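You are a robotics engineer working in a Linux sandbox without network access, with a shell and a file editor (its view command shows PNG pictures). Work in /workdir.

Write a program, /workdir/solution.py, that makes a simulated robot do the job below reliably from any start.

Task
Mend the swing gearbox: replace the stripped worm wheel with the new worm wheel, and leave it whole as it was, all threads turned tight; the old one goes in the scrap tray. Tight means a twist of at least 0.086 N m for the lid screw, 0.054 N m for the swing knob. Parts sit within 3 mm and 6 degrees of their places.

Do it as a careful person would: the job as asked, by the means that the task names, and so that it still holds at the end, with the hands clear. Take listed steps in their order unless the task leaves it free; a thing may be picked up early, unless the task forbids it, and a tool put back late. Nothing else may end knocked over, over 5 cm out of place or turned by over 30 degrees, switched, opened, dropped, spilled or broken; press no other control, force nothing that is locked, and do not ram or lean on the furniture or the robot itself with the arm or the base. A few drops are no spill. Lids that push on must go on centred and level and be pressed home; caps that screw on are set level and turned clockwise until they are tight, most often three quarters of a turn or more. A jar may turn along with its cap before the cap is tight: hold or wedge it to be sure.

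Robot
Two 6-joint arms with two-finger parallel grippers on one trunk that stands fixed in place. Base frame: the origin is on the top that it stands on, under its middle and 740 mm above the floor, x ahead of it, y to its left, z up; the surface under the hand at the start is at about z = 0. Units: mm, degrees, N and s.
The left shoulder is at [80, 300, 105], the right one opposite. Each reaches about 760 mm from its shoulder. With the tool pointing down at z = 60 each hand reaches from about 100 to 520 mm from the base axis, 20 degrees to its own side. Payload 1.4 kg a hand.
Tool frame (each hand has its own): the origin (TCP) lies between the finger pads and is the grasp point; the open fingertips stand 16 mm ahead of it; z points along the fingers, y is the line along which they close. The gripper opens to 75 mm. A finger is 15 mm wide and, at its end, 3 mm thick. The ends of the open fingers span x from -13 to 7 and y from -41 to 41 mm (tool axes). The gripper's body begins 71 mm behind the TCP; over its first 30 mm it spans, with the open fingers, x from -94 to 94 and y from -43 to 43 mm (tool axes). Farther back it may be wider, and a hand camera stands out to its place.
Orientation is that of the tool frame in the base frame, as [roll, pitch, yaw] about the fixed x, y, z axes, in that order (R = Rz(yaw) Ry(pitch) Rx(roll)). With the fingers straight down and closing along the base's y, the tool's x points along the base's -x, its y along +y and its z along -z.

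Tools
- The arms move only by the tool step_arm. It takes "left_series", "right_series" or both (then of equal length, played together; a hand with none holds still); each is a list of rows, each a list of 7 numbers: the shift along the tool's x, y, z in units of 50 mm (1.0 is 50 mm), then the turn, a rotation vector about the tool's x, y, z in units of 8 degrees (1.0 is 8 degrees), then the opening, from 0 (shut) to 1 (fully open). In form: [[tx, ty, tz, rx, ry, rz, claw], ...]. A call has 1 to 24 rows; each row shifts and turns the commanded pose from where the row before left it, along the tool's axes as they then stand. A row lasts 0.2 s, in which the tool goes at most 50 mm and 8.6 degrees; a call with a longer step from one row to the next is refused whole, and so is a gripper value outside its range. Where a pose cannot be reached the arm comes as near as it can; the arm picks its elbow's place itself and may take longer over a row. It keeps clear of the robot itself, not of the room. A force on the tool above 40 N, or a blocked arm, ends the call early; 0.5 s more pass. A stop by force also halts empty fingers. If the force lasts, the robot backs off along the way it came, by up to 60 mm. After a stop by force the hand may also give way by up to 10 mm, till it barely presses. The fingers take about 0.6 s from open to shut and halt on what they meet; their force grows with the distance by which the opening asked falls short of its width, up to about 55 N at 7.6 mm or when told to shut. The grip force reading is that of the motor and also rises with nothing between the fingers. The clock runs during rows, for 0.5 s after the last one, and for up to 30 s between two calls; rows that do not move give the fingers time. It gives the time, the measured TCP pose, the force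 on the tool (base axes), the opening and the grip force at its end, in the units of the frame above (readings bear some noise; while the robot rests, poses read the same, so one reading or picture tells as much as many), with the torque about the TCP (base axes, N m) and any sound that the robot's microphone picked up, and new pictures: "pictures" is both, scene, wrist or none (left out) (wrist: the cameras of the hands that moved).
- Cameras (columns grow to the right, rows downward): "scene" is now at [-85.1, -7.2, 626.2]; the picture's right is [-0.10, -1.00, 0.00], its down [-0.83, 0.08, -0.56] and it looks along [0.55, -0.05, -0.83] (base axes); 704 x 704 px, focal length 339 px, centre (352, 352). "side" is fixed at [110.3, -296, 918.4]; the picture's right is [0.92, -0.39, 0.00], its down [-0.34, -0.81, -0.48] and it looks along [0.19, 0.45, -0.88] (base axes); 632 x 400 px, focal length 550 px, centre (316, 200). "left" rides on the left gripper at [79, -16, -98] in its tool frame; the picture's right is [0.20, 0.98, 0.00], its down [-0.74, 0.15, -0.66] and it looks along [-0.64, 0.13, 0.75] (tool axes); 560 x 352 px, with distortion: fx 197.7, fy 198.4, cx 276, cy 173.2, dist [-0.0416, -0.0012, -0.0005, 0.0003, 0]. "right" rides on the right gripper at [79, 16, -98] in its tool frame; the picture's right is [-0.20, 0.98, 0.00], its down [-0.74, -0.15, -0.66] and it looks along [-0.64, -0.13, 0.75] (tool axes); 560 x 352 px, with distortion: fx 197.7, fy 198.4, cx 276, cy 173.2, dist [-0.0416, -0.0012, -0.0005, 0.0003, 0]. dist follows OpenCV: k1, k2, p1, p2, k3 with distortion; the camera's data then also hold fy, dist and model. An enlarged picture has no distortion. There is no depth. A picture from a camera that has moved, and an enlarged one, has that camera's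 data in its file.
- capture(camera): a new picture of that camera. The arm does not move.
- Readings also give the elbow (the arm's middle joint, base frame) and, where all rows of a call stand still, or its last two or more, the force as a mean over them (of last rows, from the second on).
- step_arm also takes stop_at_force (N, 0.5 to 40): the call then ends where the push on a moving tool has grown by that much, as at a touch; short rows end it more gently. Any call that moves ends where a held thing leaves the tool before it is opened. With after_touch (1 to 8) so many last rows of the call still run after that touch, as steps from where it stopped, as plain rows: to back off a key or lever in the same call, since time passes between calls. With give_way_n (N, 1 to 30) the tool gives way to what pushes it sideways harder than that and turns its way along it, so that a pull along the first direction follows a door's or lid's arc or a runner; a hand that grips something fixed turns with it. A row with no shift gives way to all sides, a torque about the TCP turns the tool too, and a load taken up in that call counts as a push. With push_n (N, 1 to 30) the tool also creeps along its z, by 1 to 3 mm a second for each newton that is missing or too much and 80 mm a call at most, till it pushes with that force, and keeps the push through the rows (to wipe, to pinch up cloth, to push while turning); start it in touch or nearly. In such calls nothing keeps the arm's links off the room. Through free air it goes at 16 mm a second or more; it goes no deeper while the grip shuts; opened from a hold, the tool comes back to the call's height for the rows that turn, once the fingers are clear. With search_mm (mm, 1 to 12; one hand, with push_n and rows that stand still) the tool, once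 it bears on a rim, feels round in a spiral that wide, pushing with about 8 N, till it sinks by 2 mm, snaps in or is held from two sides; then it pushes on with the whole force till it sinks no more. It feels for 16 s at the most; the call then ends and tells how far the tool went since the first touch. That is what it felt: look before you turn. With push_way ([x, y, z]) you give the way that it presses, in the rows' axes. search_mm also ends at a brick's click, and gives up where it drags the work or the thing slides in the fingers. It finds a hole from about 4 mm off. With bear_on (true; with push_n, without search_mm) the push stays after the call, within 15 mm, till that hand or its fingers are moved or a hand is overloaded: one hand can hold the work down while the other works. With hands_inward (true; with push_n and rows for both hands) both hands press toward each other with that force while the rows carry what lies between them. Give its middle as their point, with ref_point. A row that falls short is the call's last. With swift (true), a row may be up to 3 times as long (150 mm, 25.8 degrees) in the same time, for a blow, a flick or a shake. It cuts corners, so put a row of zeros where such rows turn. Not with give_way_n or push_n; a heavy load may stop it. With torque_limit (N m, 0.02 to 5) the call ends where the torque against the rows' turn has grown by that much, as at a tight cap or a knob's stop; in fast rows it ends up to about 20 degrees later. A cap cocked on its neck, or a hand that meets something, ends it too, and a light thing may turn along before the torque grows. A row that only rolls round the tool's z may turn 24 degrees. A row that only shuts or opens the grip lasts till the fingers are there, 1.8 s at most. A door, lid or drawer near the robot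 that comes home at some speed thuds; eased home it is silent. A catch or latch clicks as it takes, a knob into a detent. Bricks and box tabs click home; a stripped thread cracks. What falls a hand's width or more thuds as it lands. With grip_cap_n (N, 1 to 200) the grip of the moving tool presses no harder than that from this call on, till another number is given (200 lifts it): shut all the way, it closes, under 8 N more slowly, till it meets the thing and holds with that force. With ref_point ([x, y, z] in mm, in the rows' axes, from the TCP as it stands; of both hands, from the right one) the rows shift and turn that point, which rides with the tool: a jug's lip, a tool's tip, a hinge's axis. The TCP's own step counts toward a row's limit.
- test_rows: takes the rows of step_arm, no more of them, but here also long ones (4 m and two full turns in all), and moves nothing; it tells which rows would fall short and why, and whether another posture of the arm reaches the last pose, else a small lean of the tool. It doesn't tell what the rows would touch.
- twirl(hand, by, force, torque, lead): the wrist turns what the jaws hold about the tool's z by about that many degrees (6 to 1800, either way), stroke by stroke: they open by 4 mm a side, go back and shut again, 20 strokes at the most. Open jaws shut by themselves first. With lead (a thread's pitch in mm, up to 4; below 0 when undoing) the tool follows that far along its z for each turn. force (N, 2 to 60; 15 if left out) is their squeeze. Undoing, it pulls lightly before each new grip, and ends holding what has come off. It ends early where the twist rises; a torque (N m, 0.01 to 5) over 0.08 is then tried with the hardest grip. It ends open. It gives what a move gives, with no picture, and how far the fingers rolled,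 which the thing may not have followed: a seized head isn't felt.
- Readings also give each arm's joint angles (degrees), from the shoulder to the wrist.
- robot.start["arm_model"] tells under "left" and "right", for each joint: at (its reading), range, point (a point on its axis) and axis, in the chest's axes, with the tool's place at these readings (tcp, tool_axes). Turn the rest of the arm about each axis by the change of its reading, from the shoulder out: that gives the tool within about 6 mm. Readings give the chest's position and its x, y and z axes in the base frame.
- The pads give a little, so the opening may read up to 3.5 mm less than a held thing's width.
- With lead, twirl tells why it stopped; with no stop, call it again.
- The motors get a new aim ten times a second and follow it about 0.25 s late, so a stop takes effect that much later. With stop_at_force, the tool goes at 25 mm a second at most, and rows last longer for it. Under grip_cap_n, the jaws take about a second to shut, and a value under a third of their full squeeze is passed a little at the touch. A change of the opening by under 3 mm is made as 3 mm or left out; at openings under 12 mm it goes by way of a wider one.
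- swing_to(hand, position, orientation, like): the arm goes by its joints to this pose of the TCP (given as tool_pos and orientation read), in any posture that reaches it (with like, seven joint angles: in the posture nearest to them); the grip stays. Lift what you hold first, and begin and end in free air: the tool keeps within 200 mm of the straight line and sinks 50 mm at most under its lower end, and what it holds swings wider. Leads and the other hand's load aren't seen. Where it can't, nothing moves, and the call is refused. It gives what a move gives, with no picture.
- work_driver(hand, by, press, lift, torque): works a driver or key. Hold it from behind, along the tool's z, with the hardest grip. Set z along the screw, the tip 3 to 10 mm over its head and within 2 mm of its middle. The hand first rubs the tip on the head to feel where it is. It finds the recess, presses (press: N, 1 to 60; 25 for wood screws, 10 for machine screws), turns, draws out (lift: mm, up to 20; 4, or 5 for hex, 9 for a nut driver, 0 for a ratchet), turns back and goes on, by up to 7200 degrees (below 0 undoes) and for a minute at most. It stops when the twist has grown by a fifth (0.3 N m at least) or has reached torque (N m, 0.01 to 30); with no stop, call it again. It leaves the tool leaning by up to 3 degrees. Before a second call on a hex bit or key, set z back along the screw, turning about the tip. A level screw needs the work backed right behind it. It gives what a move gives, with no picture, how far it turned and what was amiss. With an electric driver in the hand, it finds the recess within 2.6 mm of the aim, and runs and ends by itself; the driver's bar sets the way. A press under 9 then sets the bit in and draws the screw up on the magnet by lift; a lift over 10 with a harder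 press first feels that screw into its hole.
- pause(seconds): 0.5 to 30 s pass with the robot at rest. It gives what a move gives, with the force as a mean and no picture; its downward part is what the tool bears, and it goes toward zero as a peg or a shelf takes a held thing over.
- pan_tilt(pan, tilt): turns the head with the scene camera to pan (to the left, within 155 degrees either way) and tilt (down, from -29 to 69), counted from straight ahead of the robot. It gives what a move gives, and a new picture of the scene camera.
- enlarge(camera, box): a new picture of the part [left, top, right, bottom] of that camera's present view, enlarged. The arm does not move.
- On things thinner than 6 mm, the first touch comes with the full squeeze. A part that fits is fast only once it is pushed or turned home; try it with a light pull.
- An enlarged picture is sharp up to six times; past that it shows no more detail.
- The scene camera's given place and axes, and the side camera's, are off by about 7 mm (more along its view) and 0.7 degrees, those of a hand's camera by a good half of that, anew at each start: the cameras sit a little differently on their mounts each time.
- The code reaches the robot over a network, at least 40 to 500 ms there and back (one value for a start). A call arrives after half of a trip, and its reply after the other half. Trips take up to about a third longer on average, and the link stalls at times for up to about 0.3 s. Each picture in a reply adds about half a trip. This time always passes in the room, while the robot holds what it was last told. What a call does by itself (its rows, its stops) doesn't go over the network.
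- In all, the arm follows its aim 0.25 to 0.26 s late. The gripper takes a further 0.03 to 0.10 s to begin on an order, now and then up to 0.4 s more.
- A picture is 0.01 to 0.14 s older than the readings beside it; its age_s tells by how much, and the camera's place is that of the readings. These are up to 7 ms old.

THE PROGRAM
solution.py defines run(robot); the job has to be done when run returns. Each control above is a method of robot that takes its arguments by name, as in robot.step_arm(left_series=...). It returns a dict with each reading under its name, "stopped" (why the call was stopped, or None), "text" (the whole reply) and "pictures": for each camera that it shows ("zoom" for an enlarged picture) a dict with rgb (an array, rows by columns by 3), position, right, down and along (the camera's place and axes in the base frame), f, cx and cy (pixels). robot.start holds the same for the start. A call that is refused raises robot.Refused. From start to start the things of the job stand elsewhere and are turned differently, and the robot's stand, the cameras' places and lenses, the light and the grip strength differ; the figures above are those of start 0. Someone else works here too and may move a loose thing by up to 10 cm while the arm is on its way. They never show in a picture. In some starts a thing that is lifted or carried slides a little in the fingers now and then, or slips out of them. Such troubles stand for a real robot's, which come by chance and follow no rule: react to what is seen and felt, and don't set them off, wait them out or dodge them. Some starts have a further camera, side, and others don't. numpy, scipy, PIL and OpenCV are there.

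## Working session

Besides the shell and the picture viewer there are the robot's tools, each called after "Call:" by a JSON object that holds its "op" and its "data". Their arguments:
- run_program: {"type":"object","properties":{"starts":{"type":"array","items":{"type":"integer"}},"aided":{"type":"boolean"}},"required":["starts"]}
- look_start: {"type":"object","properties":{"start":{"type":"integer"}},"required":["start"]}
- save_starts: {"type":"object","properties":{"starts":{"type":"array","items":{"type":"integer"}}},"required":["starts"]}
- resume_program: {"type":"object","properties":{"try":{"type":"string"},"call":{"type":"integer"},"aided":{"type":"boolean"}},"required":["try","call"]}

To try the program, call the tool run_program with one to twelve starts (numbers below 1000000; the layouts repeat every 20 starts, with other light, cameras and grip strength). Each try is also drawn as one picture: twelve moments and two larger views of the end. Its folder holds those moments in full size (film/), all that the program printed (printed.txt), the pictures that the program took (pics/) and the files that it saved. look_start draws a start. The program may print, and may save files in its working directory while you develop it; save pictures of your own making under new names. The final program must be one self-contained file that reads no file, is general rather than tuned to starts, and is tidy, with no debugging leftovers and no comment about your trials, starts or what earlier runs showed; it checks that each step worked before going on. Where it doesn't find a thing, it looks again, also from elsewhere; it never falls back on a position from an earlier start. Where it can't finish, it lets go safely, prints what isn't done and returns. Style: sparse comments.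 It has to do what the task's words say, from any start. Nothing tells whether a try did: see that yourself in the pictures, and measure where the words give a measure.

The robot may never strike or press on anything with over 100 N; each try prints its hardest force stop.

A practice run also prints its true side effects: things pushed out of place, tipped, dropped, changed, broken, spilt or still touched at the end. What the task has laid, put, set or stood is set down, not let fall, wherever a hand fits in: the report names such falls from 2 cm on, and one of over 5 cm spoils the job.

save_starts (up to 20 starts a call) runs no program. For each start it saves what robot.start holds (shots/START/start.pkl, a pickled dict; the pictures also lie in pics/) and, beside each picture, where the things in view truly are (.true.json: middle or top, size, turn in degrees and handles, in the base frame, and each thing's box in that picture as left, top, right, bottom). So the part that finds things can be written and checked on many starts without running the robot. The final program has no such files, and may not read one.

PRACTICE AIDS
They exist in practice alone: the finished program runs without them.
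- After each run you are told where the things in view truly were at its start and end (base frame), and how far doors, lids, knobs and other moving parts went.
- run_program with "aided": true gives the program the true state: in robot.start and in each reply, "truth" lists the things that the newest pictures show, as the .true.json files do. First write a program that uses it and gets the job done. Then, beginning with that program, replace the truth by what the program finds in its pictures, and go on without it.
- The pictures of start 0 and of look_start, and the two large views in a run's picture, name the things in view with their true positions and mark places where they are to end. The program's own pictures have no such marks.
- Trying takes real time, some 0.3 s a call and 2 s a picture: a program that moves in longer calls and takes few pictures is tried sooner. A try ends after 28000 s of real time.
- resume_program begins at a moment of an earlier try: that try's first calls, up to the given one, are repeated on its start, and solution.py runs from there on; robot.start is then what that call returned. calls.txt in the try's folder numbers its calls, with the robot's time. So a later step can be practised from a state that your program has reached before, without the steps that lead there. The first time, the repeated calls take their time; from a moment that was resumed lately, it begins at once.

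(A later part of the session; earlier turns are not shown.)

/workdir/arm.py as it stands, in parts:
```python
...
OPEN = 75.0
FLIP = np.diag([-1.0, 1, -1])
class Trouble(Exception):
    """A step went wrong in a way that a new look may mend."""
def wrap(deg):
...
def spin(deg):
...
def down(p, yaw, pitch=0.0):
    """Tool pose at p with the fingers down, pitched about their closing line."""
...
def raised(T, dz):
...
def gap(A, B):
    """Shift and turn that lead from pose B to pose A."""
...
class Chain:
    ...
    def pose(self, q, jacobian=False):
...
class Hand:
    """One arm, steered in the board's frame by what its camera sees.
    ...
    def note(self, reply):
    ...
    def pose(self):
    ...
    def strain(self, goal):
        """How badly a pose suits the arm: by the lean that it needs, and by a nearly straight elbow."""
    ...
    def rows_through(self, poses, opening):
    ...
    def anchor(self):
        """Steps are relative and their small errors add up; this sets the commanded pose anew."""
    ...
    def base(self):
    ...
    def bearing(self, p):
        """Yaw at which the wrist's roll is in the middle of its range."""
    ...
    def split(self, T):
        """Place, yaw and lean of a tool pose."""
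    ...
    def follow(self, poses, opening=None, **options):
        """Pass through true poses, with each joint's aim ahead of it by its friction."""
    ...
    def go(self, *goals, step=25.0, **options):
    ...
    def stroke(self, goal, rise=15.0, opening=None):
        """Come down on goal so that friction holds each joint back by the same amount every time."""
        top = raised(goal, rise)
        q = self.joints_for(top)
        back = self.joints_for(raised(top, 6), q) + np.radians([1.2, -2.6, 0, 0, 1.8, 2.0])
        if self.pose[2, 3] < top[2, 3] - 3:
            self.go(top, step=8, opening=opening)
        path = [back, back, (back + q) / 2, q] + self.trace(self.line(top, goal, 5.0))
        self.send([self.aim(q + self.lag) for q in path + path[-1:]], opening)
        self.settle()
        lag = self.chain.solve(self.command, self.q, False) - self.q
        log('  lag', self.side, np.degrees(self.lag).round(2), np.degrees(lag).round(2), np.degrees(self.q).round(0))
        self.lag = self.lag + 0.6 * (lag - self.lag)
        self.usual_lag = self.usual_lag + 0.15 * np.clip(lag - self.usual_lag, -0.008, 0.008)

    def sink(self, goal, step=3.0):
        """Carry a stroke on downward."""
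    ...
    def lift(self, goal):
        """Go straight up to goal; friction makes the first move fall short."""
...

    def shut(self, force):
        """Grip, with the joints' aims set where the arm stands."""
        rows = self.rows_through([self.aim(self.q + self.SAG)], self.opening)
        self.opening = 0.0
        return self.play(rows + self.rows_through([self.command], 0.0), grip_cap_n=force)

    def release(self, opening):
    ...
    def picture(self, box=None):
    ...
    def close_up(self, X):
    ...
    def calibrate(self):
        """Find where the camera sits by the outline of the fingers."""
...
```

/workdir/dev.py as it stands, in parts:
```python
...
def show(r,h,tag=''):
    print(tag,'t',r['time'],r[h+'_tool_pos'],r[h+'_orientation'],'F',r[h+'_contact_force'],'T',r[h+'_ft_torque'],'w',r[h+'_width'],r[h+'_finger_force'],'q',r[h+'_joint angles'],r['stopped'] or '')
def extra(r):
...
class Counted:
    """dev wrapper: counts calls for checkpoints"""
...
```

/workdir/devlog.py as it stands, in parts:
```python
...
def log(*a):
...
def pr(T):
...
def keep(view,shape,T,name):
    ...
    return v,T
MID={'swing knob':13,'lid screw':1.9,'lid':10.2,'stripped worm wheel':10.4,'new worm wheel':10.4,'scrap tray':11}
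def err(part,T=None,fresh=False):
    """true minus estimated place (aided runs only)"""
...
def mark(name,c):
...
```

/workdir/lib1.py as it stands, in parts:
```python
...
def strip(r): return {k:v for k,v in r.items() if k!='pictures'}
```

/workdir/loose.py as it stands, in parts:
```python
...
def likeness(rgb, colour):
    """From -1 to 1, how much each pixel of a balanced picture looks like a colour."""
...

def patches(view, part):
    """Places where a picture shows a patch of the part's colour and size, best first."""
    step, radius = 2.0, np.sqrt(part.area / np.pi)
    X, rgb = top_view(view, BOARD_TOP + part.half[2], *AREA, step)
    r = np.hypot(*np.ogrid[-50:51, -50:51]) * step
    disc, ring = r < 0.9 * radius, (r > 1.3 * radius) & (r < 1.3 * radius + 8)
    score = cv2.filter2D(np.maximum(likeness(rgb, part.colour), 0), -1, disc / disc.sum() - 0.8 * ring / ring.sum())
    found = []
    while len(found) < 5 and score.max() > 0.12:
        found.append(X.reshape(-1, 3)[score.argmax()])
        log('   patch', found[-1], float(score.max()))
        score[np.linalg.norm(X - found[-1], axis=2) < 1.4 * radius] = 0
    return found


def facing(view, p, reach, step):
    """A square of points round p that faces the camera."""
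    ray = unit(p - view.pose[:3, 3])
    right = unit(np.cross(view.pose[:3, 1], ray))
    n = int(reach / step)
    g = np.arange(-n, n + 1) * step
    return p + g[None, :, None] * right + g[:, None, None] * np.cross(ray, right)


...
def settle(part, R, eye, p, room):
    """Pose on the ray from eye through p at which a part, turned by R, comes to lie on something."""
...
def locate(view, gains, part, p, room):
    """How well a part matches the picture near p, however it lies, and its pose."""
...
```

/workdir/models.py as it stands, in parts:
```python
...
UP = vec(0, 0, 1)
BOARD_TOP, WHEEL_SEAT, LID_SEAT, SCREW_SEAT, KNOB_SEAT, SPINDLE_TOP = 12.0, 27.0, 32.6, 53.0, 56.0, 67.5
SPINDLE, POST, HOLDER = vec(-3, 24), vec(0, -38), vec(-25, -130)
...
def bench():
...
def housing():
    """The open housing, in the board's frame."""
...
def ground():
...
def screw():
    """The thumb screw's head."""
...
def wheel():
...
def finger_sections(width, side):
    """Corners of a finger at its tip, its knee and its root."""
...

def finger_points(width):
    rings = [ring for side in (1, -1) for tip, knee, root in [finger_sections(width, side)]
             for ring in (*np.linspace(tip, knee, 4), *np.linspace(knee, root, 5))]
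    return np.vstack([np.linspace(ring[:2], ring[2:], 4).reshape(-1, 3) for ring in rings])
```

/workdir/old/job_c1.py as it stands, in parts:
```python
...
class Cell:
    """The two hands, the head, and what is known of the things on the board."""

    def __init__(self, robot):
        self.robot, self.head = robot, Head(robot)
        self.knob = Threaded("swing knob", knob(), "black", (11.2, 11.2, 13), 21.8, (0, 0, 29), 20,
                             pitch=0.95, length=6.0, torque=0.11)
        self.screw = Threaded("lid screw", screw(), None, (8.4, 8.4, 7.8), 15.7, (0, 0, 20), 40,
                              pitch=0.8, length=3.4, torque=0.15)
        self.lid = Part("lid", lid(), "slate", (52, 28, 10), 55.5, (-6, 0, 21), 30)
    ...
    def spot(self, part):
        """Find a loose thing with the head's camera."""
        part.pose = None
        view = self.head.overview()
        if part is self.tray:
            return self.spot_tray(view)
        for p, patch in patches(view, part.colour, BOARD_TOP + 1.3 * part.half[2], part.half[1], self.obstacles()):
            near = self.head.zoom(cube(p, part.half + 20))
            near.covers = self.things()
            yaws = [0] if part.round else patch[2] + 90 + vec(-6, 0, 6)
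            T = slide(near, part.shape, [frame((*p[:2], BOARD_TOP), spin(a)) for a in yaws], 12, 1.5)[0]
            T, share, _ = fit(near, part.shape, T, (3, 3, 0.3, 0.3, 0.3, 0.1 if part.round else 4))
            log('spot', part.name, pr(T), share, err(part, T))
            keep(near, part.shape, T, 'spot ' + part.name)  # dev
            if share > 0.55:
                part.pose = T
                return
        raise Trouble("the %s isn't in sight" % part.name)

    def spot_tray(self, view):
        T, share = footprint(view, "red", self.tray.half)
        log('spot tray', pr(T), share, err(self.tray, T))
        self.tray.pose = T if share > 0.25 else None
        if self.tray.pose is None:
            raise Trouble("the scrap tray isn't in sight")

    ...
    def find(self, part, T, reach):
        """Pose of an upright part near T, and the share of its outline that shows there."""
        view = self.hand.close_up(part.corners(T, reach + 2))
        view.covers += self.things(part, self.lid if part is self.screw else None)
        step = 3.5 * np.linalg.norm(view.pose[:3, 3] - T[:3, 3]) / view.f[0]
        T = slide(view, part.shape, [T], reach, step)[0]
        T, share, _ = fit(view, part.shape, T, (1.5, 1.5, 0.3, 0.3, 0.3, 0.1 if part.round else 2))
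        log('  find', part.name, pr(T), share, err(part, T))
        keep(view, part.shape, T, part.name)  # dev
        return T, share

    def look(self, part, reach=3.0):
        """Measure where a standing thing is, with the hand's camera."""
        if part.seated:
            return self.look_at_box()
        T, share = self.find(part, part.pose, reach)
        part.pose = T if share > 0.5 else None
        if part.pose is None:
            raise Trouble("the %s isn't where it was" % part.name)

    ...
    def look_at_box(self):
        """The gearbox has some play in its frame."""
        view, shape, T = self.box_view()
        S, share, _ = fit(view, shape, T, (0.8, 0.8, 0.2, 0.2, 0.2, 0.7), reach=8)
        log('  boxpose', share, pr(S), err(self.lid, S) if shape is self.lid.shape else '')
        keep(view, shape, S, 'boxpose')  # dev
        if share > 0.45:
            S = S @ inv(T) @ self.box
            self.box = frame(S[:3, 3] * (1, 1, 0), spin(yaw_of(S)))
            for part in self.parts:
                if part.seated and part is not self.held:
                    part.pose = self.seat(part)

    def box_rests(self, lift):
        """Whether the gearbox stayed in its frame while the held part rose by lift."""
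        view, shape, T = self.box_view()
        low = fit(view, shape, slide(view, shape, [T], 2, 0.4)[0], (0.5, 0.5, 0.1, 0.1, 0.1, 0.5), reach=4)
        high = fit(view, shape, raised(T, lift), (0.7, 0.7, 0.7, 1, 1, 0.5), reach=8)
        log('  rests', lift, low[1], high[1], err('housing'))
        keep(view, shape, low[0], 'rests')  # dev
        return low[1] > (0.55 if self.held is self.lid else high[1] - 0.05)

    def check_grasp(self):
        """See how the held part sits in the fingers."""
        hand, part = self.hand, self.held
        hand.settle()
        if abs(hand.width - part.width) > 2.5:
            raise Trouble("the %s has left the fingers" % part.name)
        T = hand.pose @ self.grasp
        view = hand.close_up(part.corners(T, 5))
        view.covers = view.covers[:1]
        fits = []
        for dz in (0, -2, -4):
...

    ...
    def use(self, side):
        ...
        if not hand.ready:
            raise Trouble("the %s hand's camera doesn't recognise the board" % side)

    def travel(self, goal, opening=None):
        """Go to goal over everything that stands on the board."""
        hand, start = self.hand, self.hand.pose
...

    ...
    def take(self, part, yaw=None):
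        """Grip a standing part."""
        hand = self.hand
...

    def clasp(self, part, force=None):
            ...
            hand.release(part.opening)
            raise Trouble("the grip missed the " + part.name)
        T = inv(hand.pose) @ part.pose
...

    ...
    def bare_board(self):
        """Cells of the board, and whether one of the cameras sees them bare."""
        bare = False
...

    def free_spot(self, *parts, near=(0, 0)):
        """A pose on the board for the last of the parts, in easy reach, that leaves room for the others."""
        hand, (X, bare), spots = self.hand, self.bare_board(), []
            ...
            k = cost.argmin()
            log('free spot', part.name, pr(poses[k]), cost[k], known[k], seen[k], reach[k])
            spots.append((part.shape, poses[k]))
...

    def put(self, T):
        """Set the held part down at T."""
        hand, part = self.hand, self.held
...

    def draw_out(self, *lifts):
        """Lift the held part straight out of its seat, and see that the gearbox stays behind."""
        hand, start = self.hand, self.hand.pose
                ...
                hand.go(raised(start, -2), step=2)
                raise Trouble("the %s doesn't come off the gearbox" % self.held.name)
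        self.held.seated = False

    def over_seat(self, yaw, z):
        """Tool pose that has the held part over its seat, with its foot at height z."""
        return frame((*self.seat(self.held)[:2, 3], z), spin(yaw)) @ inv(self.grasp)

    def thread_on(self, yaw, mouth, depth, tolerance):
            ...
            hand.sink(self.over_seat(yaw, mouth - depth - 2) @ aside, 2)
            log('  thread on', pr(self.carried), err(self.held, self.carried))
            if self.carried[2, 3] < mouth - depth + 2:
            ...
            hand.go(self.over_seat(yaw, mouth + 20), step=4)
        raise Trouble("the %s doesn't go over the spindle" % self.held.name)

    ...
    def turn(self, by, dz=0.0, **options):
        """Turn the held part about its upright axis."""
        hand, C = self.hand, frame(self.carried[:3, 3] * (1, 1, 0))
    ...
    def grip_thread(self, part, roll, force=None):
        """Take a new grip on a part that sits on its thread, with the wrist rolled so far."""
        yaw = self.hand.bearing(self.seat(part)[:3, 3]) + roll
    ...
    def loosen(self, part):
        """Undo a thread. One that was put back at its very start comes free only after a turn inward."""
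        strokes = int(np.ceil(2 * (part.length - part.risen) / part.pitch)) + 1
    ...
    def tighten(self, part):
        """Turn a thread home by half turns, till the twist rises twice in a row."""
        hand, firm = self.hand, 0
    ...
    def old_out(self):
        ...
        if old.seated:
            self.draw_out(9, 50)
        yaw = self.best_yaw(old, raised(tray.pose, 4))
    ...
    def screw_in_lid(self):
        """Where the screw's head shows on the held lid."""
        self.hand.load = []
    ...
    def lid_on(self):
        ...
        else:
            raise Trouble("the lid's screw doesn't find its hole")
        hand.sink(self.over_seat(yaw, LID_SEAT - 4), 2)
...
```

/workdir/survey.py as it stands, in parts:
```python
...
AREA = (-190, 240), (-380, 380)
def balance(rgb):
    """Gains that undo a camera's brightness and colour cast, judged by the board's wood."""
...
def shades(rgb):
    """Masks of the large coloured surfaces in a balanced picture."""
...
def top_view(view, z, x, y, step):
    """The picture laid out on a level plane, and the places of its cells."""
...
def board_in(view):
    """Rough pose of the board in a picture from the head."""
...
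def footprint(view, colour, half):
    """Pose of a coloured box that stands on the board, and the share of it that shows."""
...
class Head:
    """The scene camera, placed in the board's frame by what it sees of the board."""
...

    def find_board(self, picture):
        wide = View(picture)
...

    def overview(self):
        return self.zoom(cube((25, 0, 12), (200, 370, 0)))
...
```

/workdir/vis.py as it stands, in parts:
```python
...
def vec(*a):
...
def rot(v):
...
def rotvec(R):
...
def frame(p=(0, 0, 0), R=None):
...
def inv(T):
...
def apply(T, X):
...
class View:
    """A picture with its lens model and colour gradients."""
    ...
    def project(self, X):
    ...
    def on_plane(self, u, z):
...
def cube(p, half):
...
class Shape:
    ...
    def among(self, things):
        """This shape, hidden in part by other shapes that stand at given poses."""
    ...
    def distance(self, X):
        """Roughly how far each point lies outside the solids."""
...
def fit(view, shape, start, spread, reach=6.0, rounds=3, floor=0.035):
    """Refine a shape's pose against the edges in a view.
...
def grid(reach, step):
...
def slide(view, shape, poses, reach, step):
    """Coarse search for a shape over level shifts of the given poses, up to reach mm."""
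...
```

```bash
cd /workdir && python3 - <<'E'
s=open('loose.py').read()
a=s.index('def patches'); b=s.index('def facing')
s=s[:a]+'''def patches(view, part, last, known):
    """Places where a picture shows a patch of the part's colour and size, best first, and how unlikely each is."""
    step, radius = 2.0, np.sqrt(part.area / np.pi)
    X, rgb = top_view(view, BOARD_TOP + part.half[2], *AREA, step)
    r = np.hypot(*np.ogrid[-50:51, -50:51]) * step
    disc, ring = r < 0.9 * radius, (r > 1.3 * radius) & (r < 1.3 * radius + 8)
    score = cv2.filter2D(np.maximum(likeness(rgb, part.colour), 0), -1, disc / disc.sum() - 0.8 * ring / ring.sum())
    off_board = (np.abs(X[..., :2] - (45, 0)) - (135, 265)).max(2)
    doubt = np.clip(off_board / 120, 0, 0.3) + 0.15 * (known.distance(X) < 4)
    if last is not None:
        doubt += np.clip(np.linalg.norm(X[..., :2] - last[:2], axis=2) / 700 - 0.07, 0, 0.25)
    score, found = np.where(score > 0.12, score - doubt, -1), []
    while len(found) < 5 and score.max() > 0:
        k = np.unravel_index(score.argmax(), score.shape)
        found.append((X[k], doubt[k]))
        score[np.linalg.norm(X - X[k], axis=2) < 1.4 * radius] = -1
    return found


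'''+s[b:]
open('loose.py','w').write(s)

s=open('models.py').read()
s=s.replace('''def finger_points(width):
    rings = [ring for side in (1, -1) for tip, knee, root in [finger_sections(width, side)]
             for ring in (*np.linspace(tip, knee, 4), *np.linspace(knee, root, 5))]
    return np.vstack([np.linspace(ring[:2], ring[2:], 4).reshape(-1, 3) for ring in rings])''',
'''def gripper_points(width):
    rings = [ring for side in (1, -1) for tip, knee, root in [finger_sections(width, side)]
             for ring in (*np.linspace(tip, knee, 4), *np.linspace(knee, root, 5))]
    body = np.column_stack([grid(1, 0.5) * (94, 43), np.full(25, -71)])
    return np.vstack([body] + [np.linspace(ring[:2], ring[2:], 4).reshape(-1, 3) for ring in rings])''')
open('models.py','w').write(s)

s=open('survey.py').read()
a=s.index('    def find_board'); b=s.index('    def overview')
s=s[:a]+'''    def find_board(self):
        pictures = self.robot.start["pictures"]
        for pan, tilt in ((0, 56), (-15, 60), (15, 60), (0, 45)):
            if self.fix(View(pictures["scene"])):
                return
            pictures = self.robot.pan_tilt(pan=pan, tilt=tilt)["pictures"]
        raise Trouble("the board isn't in sight")

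    def fix(self, wide):
        T = board_in(wide)
        if T is None:
            return False
        wide.pose = inv(T) @ wide.told
        self.wide = wide
        view = self.zoom(cube((45, 0, 12), (130, 260, 0)))
        S, share, _ = fit(view, bench(), np.eye(4), (3, 3, 3, 0.5, 0.5, 0.5))
        log('board', share)
        wide.pose = inv(S) @ wide.pose
        R = spin(np.degrees(rotvec(wide.told[:3, :3] @ wide.pose[:3, :3].T)[2]))
        self.board = frame((wide.told[:3, 3] - R @ wide.pose[:3, 3]) * [1, 1, 0], R)
        return share > 0.55

'''+s[b:]
open('survey.py','w').write(s)
E
cat > job.py <<'E'
from loose import *
from devlog import err, mark  # dev

REACH = 470


class Part:
    """A thing of the job, and where it stands in the board's frame.

    half is half its size, area what it covers in a picture (mm^2), rests the tilts at which it can lie,
    grip the TCP's place on it, and waists the height and width of each level at which it can be held."""

    def __init__(self, name, shape, half, colour=None, area=0, rests=(0,), grip=(0, 0, 0), waists=((0, 0),), force=25.0):
        self.name, self.shape, self.half = name, shape, vec(*half)
        self.colour, self.area, self.rests = colour, area, rests
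        self.grip, self.waists, self.width, self.force = vec(*grip), waists, waists[0][1], force
        self.opening = min(self.width + 18, OPEN)
        self.round = half[0] == half[1]
        self.pose, self.lost_at, self.seated, self.risen = None, None, False, 0.0

    def middle(self, T):
        return apply(T, self.half[2] * UP)

    def corners(self, T, margin=0.0):
        if self.round:
            return cube(self.middle(T), 0.8 * self.half + margin * vec(1, 1, 0))
        return apply(T, cube(self.half[2] * UP, self.half + margin * vec(1, 1, 0)))

    def lose(self):
        if self.pose is not None:
            self.lost_at = self.pose[:3, 3]
        self.pose, self.seated = None, False


class Threaded(Part):
    """A part that is turned: thread pitch and length in mm, and the twist that it is tightened to."""

    def __init__(self, *looks, pitch, length, torque, **more):
        super().__init__(*looks, **more)
        self.pitch, self.length, self.torque = pitch, length, torque
        self.strokes = int(np.ceil(2 * length / pitch))
        self.misfit = False


def yaw_of(T):
    return np.degrees(np.arctan2(T[1, 0] - T[0, 1], T[0, 0] + T[1, 1]))


def tilt_of(T):
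    return np.degrees(np.arccos(np.clip(T[2, 2], -1, 1)))


def lean_of(tool):
    return 180 - tilt_of(tool)


def upright(T):
    return tilt_of(T) < 7


class Cell:
    """The two hands, the head, and what is known of the things on the board."""

    def __init__(self, robot):
        self.robot, self.head = robot, Head(robot)
        self.knob = Threaded("swing knob", knob(), (11.2, 11.2, 13), "black", 520, (0, 90, 180), grip=(0, 0, 29),
                             waists=((19, 21.8),), force=20, pitch=0.95, length=6.0, torque=0.11)
        self.screw = Threaded("lid screw", screw(), (8.4, 8.4, 7.8), grip=(0, 0, 20),
                              waists=((8, 15.7),), force=40, pitch=0.8, length=3.4, torque=0.15)
        self.lid = Part("lid", lid(), (52, 28, 10), "slate", 6500, grip=(-6, 0, 21), waists=((10, 55.5),), force=30)
        self.old, self.new = (Part(name + " worm wheel", wheel(), (16, 16, 10.4), colour, 800, (0, 117, 180),
                                   grip=(0, 0, 27), waists=((15, 17.3), (3.9, 30)))
                              for name, colour in (("stripped", "brass"), ("new", "white")))
        self.tray = Part("scrap tray", tray(), (50, 37.5, 11))
        self.parts = [self.knob, self.screw, self.lid, self.old, self.new, self.tray]
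        self.box = np.eye(4)
        self.hands, self.hand = {}, None
        self.held, self.grasp, self.span, self.askew = None, None, 0.0, False

    def seat(self, part):
        if part is self.lid:
            return self.box @ frame(LID_SEAT * UP, spin(90))
        if part is self.screw:
            return self.box @ frame((*POST, SCREW_SEAT + part.risen))
        return self.box @ frame((*SPINDLE, (KNOB_SEAT if part is self.knob else WHEEL_SEAT) + part.risen))

    @property
    def closed(self):
        return self.lid.seated and self.held is not self.lid

    @property
    def carried(self):
        return self.hand.pose @ self.grasp

    def things(self, *but):
        """Shapes and poses of the parts that stand in known places; the screw leaves with the lid."""
        but += () if self.closed else (self.screw,)
        return [(p.shape, p.pose) for p in self.parts if p.pose is not None and p not in but]

    def obstacles(self, *but):
        return bench().among(self.things(*but) + [(housing(), self.box)])

    # Looking

    def lookouts(self):
        """Pictures of the whole board, each with its way to zoom: from the head, then from either hand."""
        if self.held is None:
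            self.rest()
        yield self.head.overview(), self.head.zoom
        for side, y in (("left", 110), ("right", -110)):
            if self.held is None or side == self.hand.side:
                self.use(side)
                p = vec(-10, y, 190)
                self.travel(down(p, self.hand.bearing(p)))
                self.sight()
                yield self.hand.picture(), self.hand.close_up

    def spot_tray(self, view):
        T, share = footprint(view, "red", self.tray.half)
        log('spot tray', pr(T), share, err(self.tray, T))
        self.tray.pose = T if share > 0.25 else None
        return share > 0.25

    def spot(self, part):
        """Find a loose thing, wherever and however it lies."""
        part.lose()
        for view, zoom in self.lookouts():
            if self.spot_tray(view) if part is self.tray else self.spot_part(part, view, zoom):
                return
        raise Trouble("the %s isn't in sight" % part.name)

    def spot_part(self, part, view, zoom):
        known, found = self.obstacles(), [(0.55, None, None)]
        for p, doubt in patches(view, part, part.lost_at, known):
            near = zoom(cube(p, part.half + 25))
            score, T = locate(near, balance(view.image), part, p, known.among([(ground(), np.eye(4))]))
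            log('spot', part.name, p, float(doubt), float(score), pr(T), tilt_of(T), err(part, T))
            keep(near, part.shape, T, 'spot ' + part.name)  # dev
            found.append((score - doubt, T, near))
            if score - doubt > 0.9:
                break
        _, T, near = max(found, key=lambda f: f[0])
        if T is None:
            return False
        seat = part.middle(self.seat(part))
        if part.round and tilt_of(T) < 15 and np.linalg.norm(near.on_plane(near.project(part.middle(T)), seat[2]) - seat) < 4:
            T, part.seated = self.seat(part), True
        elif upright(T):
            T = frame(T[:3, 3], spin(yaw_of(T)))
            T[2, 3] = next((z for z in (BOARD_TOP, 0) if abs(T[2, 3] - z) < 3), T[2, 3])
        part.pose = T
        return True

    def sight(self):
        """Measure the hand's true pose; a leaning hand may not have the board in view."""
        hand = self.hand
        view = hand.picture()
        before = hand.pose  # dev
        seen = hand.fix(view, self.things()) or hand.fix(view, self.things(), wide=True)
        log('  fix', hand.share, gap(hand.pose, before)[:3], pr(hand.pose))
        if not seen and lean_of(hand.pose) < 12:
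            raise Trouble("the %s hand's camera doesn't recognise the board" % hand.side)

    def find(self, part, T, reach):
        """Pose of an upright part near T, and the share of its outline that shows there."""
        view = self.hand.close_up(part.corners(T, reach + 2))
        view.covers += self.things(part, self.lid if part is self.screw else None)
        step = 3.5 * np.linalg.norm(view.pose[:3, 3] - T[:3, 3]) / view.f[0]
        T = slide(view, part.shape, [T], reach, step)[0]
        T, share, _ = fit(view, part.shape, T, (1.5, 1.5, 0.3, 0.3, 0.3, 0.1 if part.round else 2))
        log('  find', part.name, pr(T), share, err(part, T))
        keep(view, part.shape, T, part.name)  # dev
        return T, share

    def look(self, part, reach=3.0):
        """Measure where a standing thing is, with the hand's camera."""
        if part.seated:
            return self.look_at_box()
        T, share = self.find(part, part.pose, reach)
        if share < 0.42:
            part.lose()
            raise Trouble("the %s isn't where it was" % part.name)
        part.pose = T

    def shows_seated(self, part):
        self.sight()
        T, share = self.find(part, self.seat(part), 5)
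        log('  seated', part.name, gap(T, self.seat(part))[:3], share)
        return share > (0.25 if part is self.screw else 0.42) and np.linalg.norm(gap(T, self.seat(part))[:3]) < 3

    def box_view(self):
        view = self.hand.close_up(cube(40 * UP, (30, 54, 12)))
        view.covers += self.things(self.lid)
        return (view, self.lid.shape, self.seat(self.lid)) if self.closed else (view, housing(), self.box)

    def look_at_box(self):
        """The gearbox has some play in its frame."""
        view, shape, T = self.box_view()
        S, share, _ = fit(view, shape, T, (0.8, 0.8, 0.2, 0.2, 0.2, 0.7), reach=8)
        log('  boxpose', share, pr(S), err(self.lid, S) if shape is self.lid.shape else '')
        keep(view, shape, S, 'boxpose')  # dev
        if share > 0.45:
            S = S @ inv(T) @ self.box
            self.box = frame(S[:3, 3] * (1, 1, 0), spin(yaw_of(S)))
            for part in self.parts:
                if part.seated and part is not self.held:
                    part.pose = self.seat(part)

    def box_rests(self, lift):
        """Whether the gearbox stayed in its frame while the held part rose by lift."""
        view, shape, T = self.box_view()
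        low = fit(view, shape, slide(view, shape, [T], 2, 0.4)[0], (0.5, 0.5, 0.1, 0.1, 0.1, 0.5), reach=4)
        high = fit(view, shape, raised(T, lift), (0.7, 0.7, 0.7, 1, 1, 0.5), reach=8)
        log('  rests', lift, low[1], high[1], err('housing'))
        keep(view, shape, low[0], 'rests')  # dev
        return low[1] > (0.55 if self.held is self.lid else high[1] - 0.05)

    def holds(self):
        self.hand.settle()
        return abs(self.hand.width - self.span) < 3

    def check_grasp(self):
        """See how the held part sits in the fingers."""
        hand, part = self.hand, self.held
        if not self.holds():
            raise Trouble("the %s has left the fingers" % part.name)
        if self.askew:
            return
        T = self.carried
        view = hand.close_up(part.corners(T, 5))
        view.covers = view.covers[:1]
        fits = []
        for dz in (0, -2, -4):
            S = slide(view, part.shape, [raised(T, dz)], 4, 0.4)[0]
            S, share, _ = fit(view, part.shape, S, (1, 1, 0.7, *((1.5, 1.5, 0.1) if part.round else (0.3, 2, 0.5))))
            fits.append((share - 0.015 * np.linalg.norm(gap(S, T)[:3]), S))
        share, S = max(fits, key=lambda f: f[0])
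        G = inv(hand.pose) @ S
        log('  grasp', part.name, np.array([f[0] for f in fits]), gap(G, self.grasp)[:3], np.degrees(gap(G, self.grasp)[3:]), G[:3, 3], err(part, S))
        keep(view, part.shape, S, 'held ' + part.name)  # dev
        if share > 0.45:
            self.set_grasp(G)
            hand.off_centre = float(np.clip(G[1, 3], -1.2, 1.2))

    def screw_in_lid(self):
        """Where the screw's head shows on the held lid."""
        self.hand.load = []
        T, _ = self.find(self.screw, self.carried @ frame((POST[1], 0, 20.2)), 5)
        self.set_grasp(self.grasp)
        return apply(inv(self.carried), T[:3, 3])

    # Moving

    def stretch(self, side, *poses):
        far = [np.linalg.norm(T[:2, 3] - self.hands[side].base[:2]) for T in poses]
        return max(max(far), 570 - min(far))

    def hand_for(self, *poses, liked="right"):
        return min(self.hands, key=lambda side: max(self.stretch(side, *poses), 410) - (side == liked))

    def rest(self):
        hand = self.hand
        if hand is not None:
            out = 1 if hand.side == "left" else -1
            goal = inv(hand.board) @ down((200, 365 * out, 115), 25 * out)
            if np.linalg.norm(gap(goal, hand.pose)[:3]) > 20:
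                self.travel(goal)

    def use(self, side):
        if self.hand is not self.hands[side]:
            self.rest()
        hand = self.hand = self.hands[side]
        for p in ((-20, 150, 140), (-50, 110, 160), (20, 180, 130), (-30, 60, 170)):
            if hand.ready:
                return
            p = vec(*p) * (1, 1 if side == "left" else -1, 1)
            hand.go(raised(hand.pose, max(0, p[2] - hand.pose[2, 3])), down(p, hand.bearing(p)))
            hand.ready = hand.calibrate() and hand.fix(hand.picture(), self.things(), wide=True)
            log('ready', side, hand.ready, pr(hand.pose), getattr(hand, 'share', None))
        if not hand.ready:
            raise Trouble("the %s hand's camera doesn't recognise the board" % side)

    def travel(self, goal, opening=None):
        """Go to goal over everything that stands on the board."""
        hand, start = self.hand, self.hand.pose
        hand.lag = hand.usual_lag
        hang = 16
        if self.held is not None:
            hang = max(hang, *(T[2, 3] - apply(T @ self.grasp, self.held.shape.skin)[:, 2].min() for T in (start, goal)))
            hang += 20 * (self.held is self.lid and self.askew)
        top = hang + max([SPINDLE_TOP + 5] + [p.pose[2, 3] + 2 * p.half[2] for p in self.parts if p.pose is not None]) + 8
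        if start[2, 3] < top - 2:
            hand.go(raised(start, top - start[2, 3]), step=12)
        hand.go(*[raised(goal, top - goal[2, 3])] * int(goal[2, 3] < top - 2), goal, opening=opening)

    def align(self, goal, tolerance, rise=10.0):
        hand = self.hand
        for n in range(7):
            hand.stroke(goal, rise)
            self.sight()
            miss = gap(goal, hand.pose)
            log('  align', miss[:3], np.degrees(miss[3:]))
            if np.linalg.norm(miss[:2]) < tolerance * (1 + n / 6) and abs(miss[2]) < 2:
                return

    def awkward(self, goal, opening, room):
        """How badly a tool pose suits the arm and the room around it."""
        X = apply(goal, gripper_points(opening))
        tight = max(0, 7 - room.distance(X).min()) + 3 * max(0, 2.5 - ground().distance(X).min())
        return tight + self.hand.strain(goal) + self.hand.strain(raised(goal, 35))

    # Gripping

    def grip_pose(self, part, yaw, T=None):
        T = part.pose if T is None else T
        return down(apply(T, part.grip), yaw) @ frame((0, -self.hand.off_centre, 0))

    def best_yaw(self, part, T):
        if not part.round:
            return yaw_of(T) + 180 * (self.hand.side == "left")
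        mid, room = self.hand.bearing(T[:3, 3]), self.obstacles(part)
        return mid + min(np.arange(-90, 91, 15),
                         key=lambda roll: self.awkward(self.grip_pose(part, mid + roll, T), part.opening, room) + abs(roll) / 90)

    def take(self, part, yaw=None):
        """Grip a standing part."""
        hand = self.hand
        yaw = self.best_yaw(part, part.pose) if yaw is None else yaw
        self.travel(raised(self.grip_pose(part, yaw), 32), part.opening)
        hand.anchor()
        self.sight()
        self.look(part, 8)
        for n in range(5):
            if not part.round:
                yaw += wrap(2 * (yaw_of(part.pose) - yaw)) / 2
            hand.stroke(raised(self.grip_pose(part, yaw), 0 if n else 6), 15 if n else 10)
            self.sight()
            if n == 0 and not part.seated:
                self.look(part)
            miss = gap(self.grip_pose(part, yaw), hand.pose)
            log('  take', miss[:3], np.degrees(miss[3:]))
            if n and np.linalg.norm(miss[:2]) < 1.0 + 0.3 * n and abs(miss[2]) < 1.6:
                break
        self.clasp(part)

    def slanted_grips(self, part):
        """Tool poses and widths for a grip on a tilted part, each with a cost for what is left to right."""
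        for height, width in part.waists:
            for a in range(0, 360, 15) if part.round else [180 * (self.hand.side == "left")]:
                for pitch in range(-175, 180, 5):
                    G = down((part.grip[0], 0, height), a, pitch)
                    tool = part.pose @ G
                    if lean_of(tool) > 45 or abs(tool[2, 1]) > (0.2 if part.round else 0.6):
                        continue
                    for depth in (6, 3.5):
                        S = G @ frame((1.5, 0, depth - 16))
                        scrape = max(0, 0.5 - part.shape.distance(apply(S, gripper_points(width + 6))).min())
                        yield part.pose @ S, width, abs(pitch) / 8 + lean_of(tool) / 20 + 5 * abs(tool[2, 1]) + 2 * scrape - depth / 2

    def pick_up(self, part):
        """Grip a part that lies tilted."""
        hand, room, best = self.hand, self.obstacles(part), (np.inf, None, 0)
        for goal, width, cost in sorted(self.slanted_grips(part), key=lambda grip: grip[2]):
            if cost < best[0]:
                best = min(best, (cost + self.awkward(goal, width + 16, room), goal, width), key=lambda grip: grip[0])
        _, goal, width = best
        log('  pick up', best[0], pr(goal), width, lean_of(goal))
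        self.travel(raised(goal, 50), width + 16)
        hand.anchor()
        self.sight()
        self.align(raised(goal, 18), 1.5)
        hand.sink(goal)
        self.sight()
        if abs(goal[2, 3] - hand.pose[2, 3]) > 1.5:
            hand.sink(raised(goal, np.clip(goal[2, 3] - hand.pose[2, 3], -3, 3)))
        log('  picked', gap(goal, hand.pose)[:3])
        self.clasp(part, width=width)

    def clasp(self, part, force=None, width=None):
        """Shut the fingers on a part; a width is given for a slanted grip."""
        hand, self.span, self.askew = self.hand, width or part.width, width is not None
        hand.shut(force or part.force)
        log('  clasp', part.name, hand.width, hand.reply[hand.side + '_finger_force'], pr(hand.pose))
        if abs(hand.width - self.span) > 3:
            hand.release(self.span + 18)
            if not part.seated:
                part.lose()
            raise Trouble("the grip missed the " + part.name)
        T = inv(hand.pose) @ part.pose
        R = rot((0, np.arctan2(-T[0, 2], -T[2, 2]), 0)) @ FLIP @ spin(180 * (not part.round and T[0, 0] > 0))
        self.held, part.pose = part, None
        self.set_grasp(frame((T[0, 3], hand.off_centre, T[2, 3]), R))

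    def set_grasp(self, G):
        self.grasp = G
        self.hand.load = [(self.held.shape, G)]

    def let_go(self):
        part, T = self.held, self.carried
        part.pose, self.held = self.seat(part) if part.seated else frame(T[:3, 3], spin(yaw_of(T))), None
        self.hand.release(self.span + 18)

    def bare_board(self):
        """Cells of the board, and whether one of the cameras sees them bare."""
        bare = False
        for view in (self.head.overview(), self.hand.picture()):
            X, rgb = top_view(view, BOARD_TOP, (-72, 163), (-246, 247), 2.0)
            bare |= shades(rgb)["wood"]
        return X, cv2.morphologyEx(bare.astype(np.uint8), cv2.MORPH_CLOSE, np.ones((3, 3))) > 0

    def free_spot(self, *parts, near=(0, 0)):
        """A pose on the board for the last of the parts, in easy reach, that leaves room for the others."""
        hand, (X, bare), spots = self.hand, self.bare_board(), []
        middles = X[8:-8:4, 8:-8:4].reshape(-1, 3)
        for part in parts:
            taken = self.obstacles(*parts).among(spots).distance(X + 5 * UP) < 0
            clear = [2 * cv2.distanceTransform(m.astype(np.uint8), cv2.DIST_L2, 5) for m in (~taken, bare & ~taken)]
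            half = part.half * (1, 1, 0)
            foot = np.column_stack([grid(1, 0.2), np.zeros(121)]) * half * (0.8 if part.round else 1)
            rolls = (0,) if part.round else (-30, 0, 30, 60)
            poses = [frame(p, spin(hand.bearing(p) + 180 * (hand.side == "left") + roll)) for p in middles for roll in rolls]
            points = np.array([apply(T, foot)[:, :2] for T in poses])
            cells = np.clip(np.rint((points - X[0, 0, :2]) / 2).astype(int), 0, np.array(bare.shape) - 1)
            known, seen = (c[cells[..., 0], cells[..., 1]].min(1) for c in clear)
            outside = np.maximum(np.abs(points - (45, 10)) - (108, 220), 0).max((1, 2))
            middle = points.mean(1)
            reach = np.linalg.norm(middle - hand.base[:2], axis=1)
            cost = (2 * np.maximum(0, 34 - known) + np.maximum(0, 28 - seen) + 3 * outside
                    + np.maximum(0, np.abs(reach - 290) - 60) / 3 + np.linalg.norm(middle - near, axis=1) / 15)
            k = cost.argmin()
            log('free spot', part.name, pr(poses[k]), cost[k], known[k], seen[k], reach[k])
            spots.append((part.shape, poses[k]))
        return spots[-1][1]

    def landing(self, T):
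        """The most upright pose in which the hand can set the held part down at T."""
        part, room, options = self.held, self.obstacles(), []
        rolls = np.arange(-90, 91, 15)
        for roll in rolls if part.round else [0]:
            yaw = self.hand.bearing(T[:3, 3]) + roll if part.round else yaw_of(T)
            for tilt in range(-175, 180, 5) if self.askew else [0]:
                R = spin(yaw) @ rot(vec(0, np.radians(tilt), 0))
                S = frame(T[:3, 3] - (*R[:2, 2] * part.half[2], (part.shape.skin @ R[2]).min() * (tilt != 0)), R)
                goal = S @ inv(self.grasp)
                if lean_of(goal) < 50:
                    options.append((self.awkward(goal, self.span + 18, room) + abs(tilt) / 6 + abs(roll) / 90, S))
        log('  landing', min(o[0] for o in options), tilt_of(min(options, key=lambda option: option[0])[1]))
        return min(options, key=lambda option: option[0])[1]

    def put(self, T):
        """Set the held part down at T."""
        hand, part, T = self.hand, self.held, self.landing(T)
        self.travel(raised(T @ inv(self.grasp), 25))
        hand.anchor()
        self.sight()
        self.check_grasp()
        goal = T @ inv(self.grasp)
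        hand.stroke(raised(goal, 5), 10)
        self.sight()
        hand.sink(raised(hand.pose, goal[2, 3] - hand.pose[2, 3] - 3.5))
        log('  put', pr(self.carried))
        self.let_go()
        part.pose[2, 3] = T[2, 3]
        hand.go(raised(hand.pose, 32), step=10)
        if self.askew:
            return self.spot(part)
        self.sight()
        self.look(part, 5)

    def fetch(self, part, goal, liked="right"):
        """Get a part into a hand that also reaches goal. One that lies tilted or far off is first stood elsewhere."""
        for _ in range(12):
            if self.held is part and part.seated:
                self.draw_out(9, 50 if part is not self.knob else 20)
            if self.held is part:
                if self.stretch(self.hand.side, goal) < REACH and (part is self.old or not self.askew):
                    return
                self.put(self.free_spot(part, near=goal[:2, 3]))
            if part.pose is None:
                self.spot(part)
            side = self.hand_for(part.pose, goal, liked=liked)
            self.use(side if self.stretch(side, part.pose, goal) < REACH else self.hand_for(part.pose))
            (self.take if upright(part.pose) else self.pick_up)(part)
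        raise Trouble("the %s doesn't stand up" % part.name)

    def park(self, part, *later):
        """Stand a part that has come off on the board, leaving room for later ones."""
        while self.held is part or part.pose is None or not upright(part.pose):
            self.fetch(part, self.box)
            self.put(self.free_spot(*later, part))

    def draw_out(self, *lifts):
        """Lift the held part straight out of its seat, and see that the gearbox stays behind."""
        hand, start = self.hand, self.hand.pose
        for dz in lifts:
            hand.lift(raised(start, dz))
            self.sight()
            if not self.box_rests(hand.pose[2, 3] - start[2, 3]):
                hand.go(raised(start, -2), step=2)
                raise Trouble("the %s doesn't come off the gearbox" % self.held.name)
        self.held.seated = False

    def over_seat(self, yaw, z):
        """Tool pose that has the held part over its seat, with its foot at height z."""
        return frame((*self.seat(self.held)[:2, 3], z), spin(yaw)) @ inv(self.grasp)

    def thread_on(self, yaw, depth, tolerance):
        """Lower the held part over the spindle, so far past its tip."""
        hand = self.hand
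        self.travel(self.over_seat(yaw, SPINDLE_TOP + 20))
        hand.anchor()
        for aside in ((0, 0), (0, 0), (1.3, 0), (-1.3, 0), (0, 1.2), (0, -1.2)):
            self.sight()
            self.look_at_box()
            self.check_grasp()
            aside = frame((*aside, 0))
            self.align(self.over_seat(yaw, SPINDLE_TOP + 4) @ aside, tolerance)
            hand.sink(self.over_seat(yaw, SPINDLE_TOP - depth - 2) @ aside, 2)
            log('  thread on', pr(self.carried), err(self.held, self.carried))
            if self.carried[2, 3] < SPINDLE_TOP - depth + 2:
                self.held.seated = True
                return
            hand.go(self.over_seat(yaw, SPINDLE_TOP + 20), step=4)
        raise Trouble("the %s doesn't go over the spindle" % self.held.name)

    # Threads

    def turn(self, by, dz=0.0, **options):
        """Turn the held part about its upright axis."""
        hand, C = self.hand, frame(self.carried[:3, 3] * (1, 1, 0))
        T, n = hand.pose, int(np.ceil(abs(by) / 7.6))
        return hand.follow([C @ frame(dz * t * UP, spin(by * t)) @ inv(C) @ T for t in np.arange(1, n + 1) / n], **options)

    def grip_thread(self, part, roll, force=None):
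        """Take a new grip on a part that sits on its thread, with the wrist rolled so far."""
        yaw = self.hand.bearing(self.seat(part)[:3, 3]) + roll
        if self.held is not part:
            return self.take(part, yaw)
        self.let_go()
        goal = self.grip_pose(part, yaw)
        self.hand.go(raised(goal, 8))
        self.hand.stroke(goal, 6)
        self.clasp(part, force)

    def loosen(self, part):
        """Undo a thread. One that was put back at its very start comes free only after a turn inward."""
        self.use(self.hand_for(self.box))
        strokes = int(np.ceil(2 * (part.length - part.risen) / part.pitch)) + 1
        if part.risen == part.length:
            self.grip_thread(part, -30)
            self.turn(-50, -1)
            self.turn(160, -0.5)
            strokes = 4
        for n in range(strokes):
            self.grip_thread(part, -90, 32)
            self.turn(180, min(part.pitch / 2, part.length - part.risen))
            part.risen = min(part.risen + part.pitch / 2, part.length)
            log('  undo', n, pr(self.carried), self.hand.reply[self.hand.side + '_ft_torque'])
        part.misfit = False

    def tighten(self, part):
        """Turn a thread home by half turns, till the twist rises twice in a row."""
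        if self.held is not part:
            self.use(self.hand_for(self.box, liked=self.hand.side))
        hand, firm = self.hand, 0
        for n in range(part.strokes + 10):
            if n or self.held is not part:
                self.grip_thread(part, 90, part.force + 4 * max(0, n - part.strokes - 1))
            stopped = self.turn(-180, -part.pitch / 2 - 0.5, torque_limit=part.torque)
            turned = hand.bearing(self.carried[:3, 3]) + 90 - hand.split(hand.pose)[3]
            part.risen = max(0.0, part.risen - part.pitch * turned / 360)
            log('  tighten', n, stopped, turned, part.risen, pr(self.carried), hand.reply[hand.side + '_ft_torque'], err(part, self.seat(part), True))
            firm = firm + 1 if stopped and (not firm or turned < 70) else int(stopped)
            if firm == 2:
                break
        self.let_go()
        hand.go(raised(hand.pose, 25), step=8)
        self.sight()
        self.look_at_box()
        part.misfit = firm < 2 or part.risen > 1.5 or not self.shows_seated(part)
        if part.misfit:
            raise Trouble("the %s doesn't screw home" % part.name)

    def unscrew_knob(self):
        self.loosen(self.knob)
        self.draw_out(8, 20)

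    def unscrew_lid(self):
        self.loosen(self.screw)
        self.let_go()
        self.take(self.lid)
        self.draw_out(44)

    # The job's steps; each may be called again after a mishap

    def survey(self):
        self.head.find_board()
        self.hands = self.hands or {side: Hand(self.robot, side, self.head.board) for side in ("right", "left")}
        for part in (self.knob, self.screw, self.lid, self.old):
            part.pose, part.seated = self.seat(part), True
        for part in (self.tray, self.new):
            self.spot(part)

    def knob_off(self):
        if self.knob.seated:
            self.unscrew_knob()
        self.park(self.knob, self.lid)

    def lid_off(self):
        if self.lid.seated:
            self.unscrew_lid()
        self.park(self.lid)

    def scrapped(self):
        old, tray = self.old, self.tray
        if self.held is old or old.pose is None:
            return False
        inside = np.abs(apply(inv(tray.pose), old.middle(old.pose)))
        return (inside < tray.half * (1, 1, 2) - (8, 8, -2)).all()

    def old_out(self):
        old, tray = self.old, self.tray
        if tray.pose is None:
            self.spot(tray)
        if old.pose is None and self.held is not old:
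            self.spot(tray)
            self.spot(old)
        if not self.scrapped():
            self.fetch(old, tray.pose, self.hand.side)
            self.travel(raised(self.landing(raised(tray.pose, 4)), 54) @ inv(self.grasp))
            self.sight()
            if not self.spot_tray(self.hand.picture()):
                self.spot(tray)
            self.put(raised(tray.pose, 4))
        if not self.scrapped():
            raise Trouble("the stripped worm wheel isn't in the tray")

    def new_in(self):
        new = self.new
        if new.pose is None and self.held is not new:
            self.spot(new)
        if new.seated:
            return
        self.fetch(new, self.box, self.hand.side)
        hand, yaw = self.hand, self.best_yaw(new, raised(self.seat(new), 45))
        self.thread_on(yaw, 7, 0.9)
        hand.sink(self.over_seat(yaw, WHEEL_SEAT - 5))
        log('  home', pr(self.carried), err(new, self.carried))
        self.let_go()
        hand.go(raised(hand.pose, 40), step=8)
        self.sight()
        self.look_at_box()
        if not self.shows_seated(new):
            new.lose()
            raise Trouble("the new worm wheel isn't down on its seat")

    def set_lid(self):
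        """Lower the lid over the spindle; its screw, which is pushed up if it misses, must find the post."""
        lid = self.lid
        self.fetch(lid, self.box)
        hand, yaw = self.hand, yaw_of(self.seat(lid))
        self.travel(self.over_seat(yaw, 84))
        hand.anchor()
        self.sight()
        self.look_at_box()
        self.check_grasp()
        self.align(self.over_seat(yaw, 55), 1.3)
        for _ in range(5):
            self.check_grasp()
            before = self.screw_in_lid()
            self.align(self.over_seat(yaw, 45), 0.5)
            hand.sink(self.over_seat(yaw, 36), 2)
            after = self.screw_in_lid()
            log('  lid', pr(self.carried), before, after, err(self.screw, self.carried @ frame((POST[1], 0, 20.2))))
            if np.linalg.norm(after - before) < 1.5 and self.carried[2, 3] < 39:
                hand.sink(self.over_seat(yaw, LID_SEAT - 4), 2)
                log('  home', pr(self.carried), err(lid, self.carried))
                lid.seated = True
                return self.let_go()
            hand.lift(self.over_seat(yaw, 55))
            self.sight()
        raise Trouble("the lid's screw doesn't find its hole")

    def lid_on(self):
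        if self.screw.misfit:
            self.unscrew_lid()
        if not self.lid.seated:
            self.set_lid()
        self.tighten(self.screw)

    def knob_on(self):
        knob = self.knob
        if knob.misfit:
            self.unscrew_knob()
        if not knob.seated:
            self.fetch(knob, self.box)
            self.thread_on(self.hand.bearing(self.seat(knob)[:3, 3]) + 90, 5.5, 0.6)
        self.tighten(knob)

    def recover(self):
        """Get clear after a mishap, and see what has become of a part that left the fingers."""
        hand, part = self.hand, self.held
        if hand is None:
            return
        lost = part is not None and part is not self.screw and not self.holds()
        if lost or part is not None and part.seated:
            self.let_go()
        hand.go(raised(hand.pose, np.clip(130 - hand.pose[2, 3], 0, 25)), step=8)
        if lost:
            over_seat = np.linalg.norm(gap(part.pose, self.seat(part))[:2]) < 10
            part.lose()
            if over_seat and self.shows_seated(part):
                part.pose, part.seated = self.seat(part), True

    def attempt(self, step):
        for n in range(ATTEMPTS):
            try:
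                if n:
                    self.recover()
                return step()
            except (Trouble, self.robot.Refused) as trouble:
                log('TROUBLE', step.__name__, trouble)
                mark('trouble', self)  # dev
                print("Mishap:", trouble)
        raise Trouble("no way on after %d attempts" % ATTEMPTS)

    def withdraw(self):
        """Set down what is held, if need be straight below, and take the hand away."""
        try:
            self.recover()
            if self.held is not None:
                self.put(self.free_spot(self.held))
        except (Trouble, self.robot.Refused):
            if self.held is not None:
                self.hand.lower(self.carried[2, 3] + 5)
                self.let_go()
        self.rest()


ATTEMPTS = 5


def run(robot):
    cell = Cell(robot)
    steps = [(cell.survey, "find the things"), (cell.knob_off, "take the knob off"), (cell.lid_off, "take the lid off"),
             (cell.old_out, "put the stripped wheel in the tray"), (cell.new_in, "fit the new wheel"),
             (cell.lid_on, "screw the lid on"), (cell.knob_on, "screw the knob on"), (cell.rest, "take the hand away")]
    robot.cell = cell  # dev
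    try:
        while steps:
            mark(steps[0][0].__name__, cell)  # dev
            cell.attempt(steps[0][0])
            steps.pop(0)
        print("The gearbox is mended.")
    except Exception as failure:
        log('FAILED', repr(failure), __import__('traceback').format_exc())
        print("Stopped: %s. Not done: %s." % (failure, ", ".join(words for _, words in steps)))
        try:
            cell.withdraw()
        except Exception as failure:
            print("The hand could not withdraw:", failure)
E
python3 - <<'E'
s=open('/workdir/arm.py').read()
s=s.replace('''    def shut(self, force):''','''    def lower(self, by):
        """Go down till something is touched."""
        rows = self.rows_through(np.array([raised(self.command, -dz) for dz in np.linspace(0, by, 25)[1:]]), self.opening)
        self.note(self.robot.step_arm(**{self.side + "_series": rows[:24]}, stop_at_force=20))
        self.command = self.read

    def shut(self, force):''')
open('/workdir/arm.py','w').write(s)
E
```

```text
(no output)
```

```bash
cd /workdir && python3 - <<'E'
s=open('job.py').read()
def rep(a,b):
    global s
    assert s.count(a)==1,(a,s.count(a)); s=s.replace(a,b)
rep('''        hang = 16
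        if self.held is not None:
            hang = max(hang, *(T[2, 3] - apply(T @ self.grasp, self.held.shape.skin)[:, 2].min() for T in (start, goal)))
            hang += 20 * (self.held is self.lid and self.askew)
''','''        X = np.vstack([gripper_points(OPEN)] + [apply(G, shape.skin) for shape, G in hand.load])
        hang = -min((X @ T[2, :3]).min() for T in (start, goal))
''')
rep('''        while self.held is part or part.pose is None or not upright(part.pose):''','''        if part.pose is None or not upright(part.pose):''')
rep('''self.draw_out(9, 50 if part is not self.knob else 20)''','''self.draw_out(9, 50)''')
rep('''        hand, self.span, self.askew = self.hand, width or part.width, width is not None
        hand.shut(force or part.force)
''','''        hand, self.askew, width = self.hand, width is not None, width or part.width
        hand.shut(force or part.force)
''')
rep('''        if abs(hand.width - self.span) > 3:
            hand.release(self.span + 18)
''','''        if abs(hand.width - width) > 2.5 + self.askew:
            hand.release(width + 18)
''')
rep('''        self.held, part.pose = part, None
''','''        self.held, self.span, part.pose = part, hand.width, None
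''')
rep('''self.span) < 3''','''self.span) < 2.5''')
rep('''                self.spot(tray)
            self.put(raised''','''                self.spot(tray)
            self.fetch(old, tray.pose)
            self.put(raised''')
rep('''            self.let_go()
        hand.go(raised(hand.pose, np.clip''','''            self.let_go()
        hand.anchor()
        hand.go(raised(hand.pose, np.clip''')
rep('''REACH = 470
''','''REACH = 470
ATTEMPTS = 5
''')
rep('''ATTEMPTS = 5


def run''','''def run''')
open('job.py','w').write(s)
s=open('arm.py').read()
rep('self.lag + 0.6 * (lag','self.lag + 0.35 * (lag')
rep('''self.rows_through(np.array([raised(self.command, -dz) for dz in np.linspace(0, by, 25)[1:]]), self.opening)''','''self.rows_through([raised(self.command, -by * k / 24) for k in range(1, 25)], self.opening)''')
rep('rows[:24]}, stop_at','rows}, stop_at')
open('arm.py','w').write(s)
E
cat > build.py <<'E'
"""Joins the modules into the self-contained solution.py."""
import re, sys, ast
HEAD='''"""Mend the swing gearbox: knob and lid off, stripped wheel to the tray, new wheel in, lid and knob on and tight.

Everything is placed in the frame of the board, which the cameras find by fitting edge models.
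Units are mm and degrees, but joint angles and rotation vectors are in radians."""
'''
out=[]
for f in ('vis','models','arm','survey','loose','job'):
    lines=[l for l in open(f'/workdir/{f}.py').read().split('\n')
           if not re.match(r'\s*log\(|from (vis|models|arm|survey|loose|devlog) import',l) and not l.endswith('# dev')]
    out.append('\n'.join(lines).strip('\n'))
src=HEAD+'\n\n\n'.join(out)+'\n'
tree=ast.parse(src)
assert not re.search(r'\b(log|keep|err|pr|mark)\(',src)
open(sys.argv[1] if len(sys.argv)>1 else '/workdir/solution.py','w').write(src)
print(len(src.split('\n')),'lines')
E
cat > drv_plain.py <<'E'
import sys
sys.path.insert(0,'/workdir')
import cv2; cv2.setNumThreads(1)
import job
from dev import *
def run(real):
    job.run(Counted(real))
E
python3 build.py /tmp/built.py && python3 -c "
import sys; sys.path.insert(0,'/tmp'); import built; c=built.Cell(None); print('ok')"; python3 -m pyflakes /tmp/built.py; cp drv_plain.py solution.py
```

```text
1753 lines
ok
python3.13: No module named pyflakes
```

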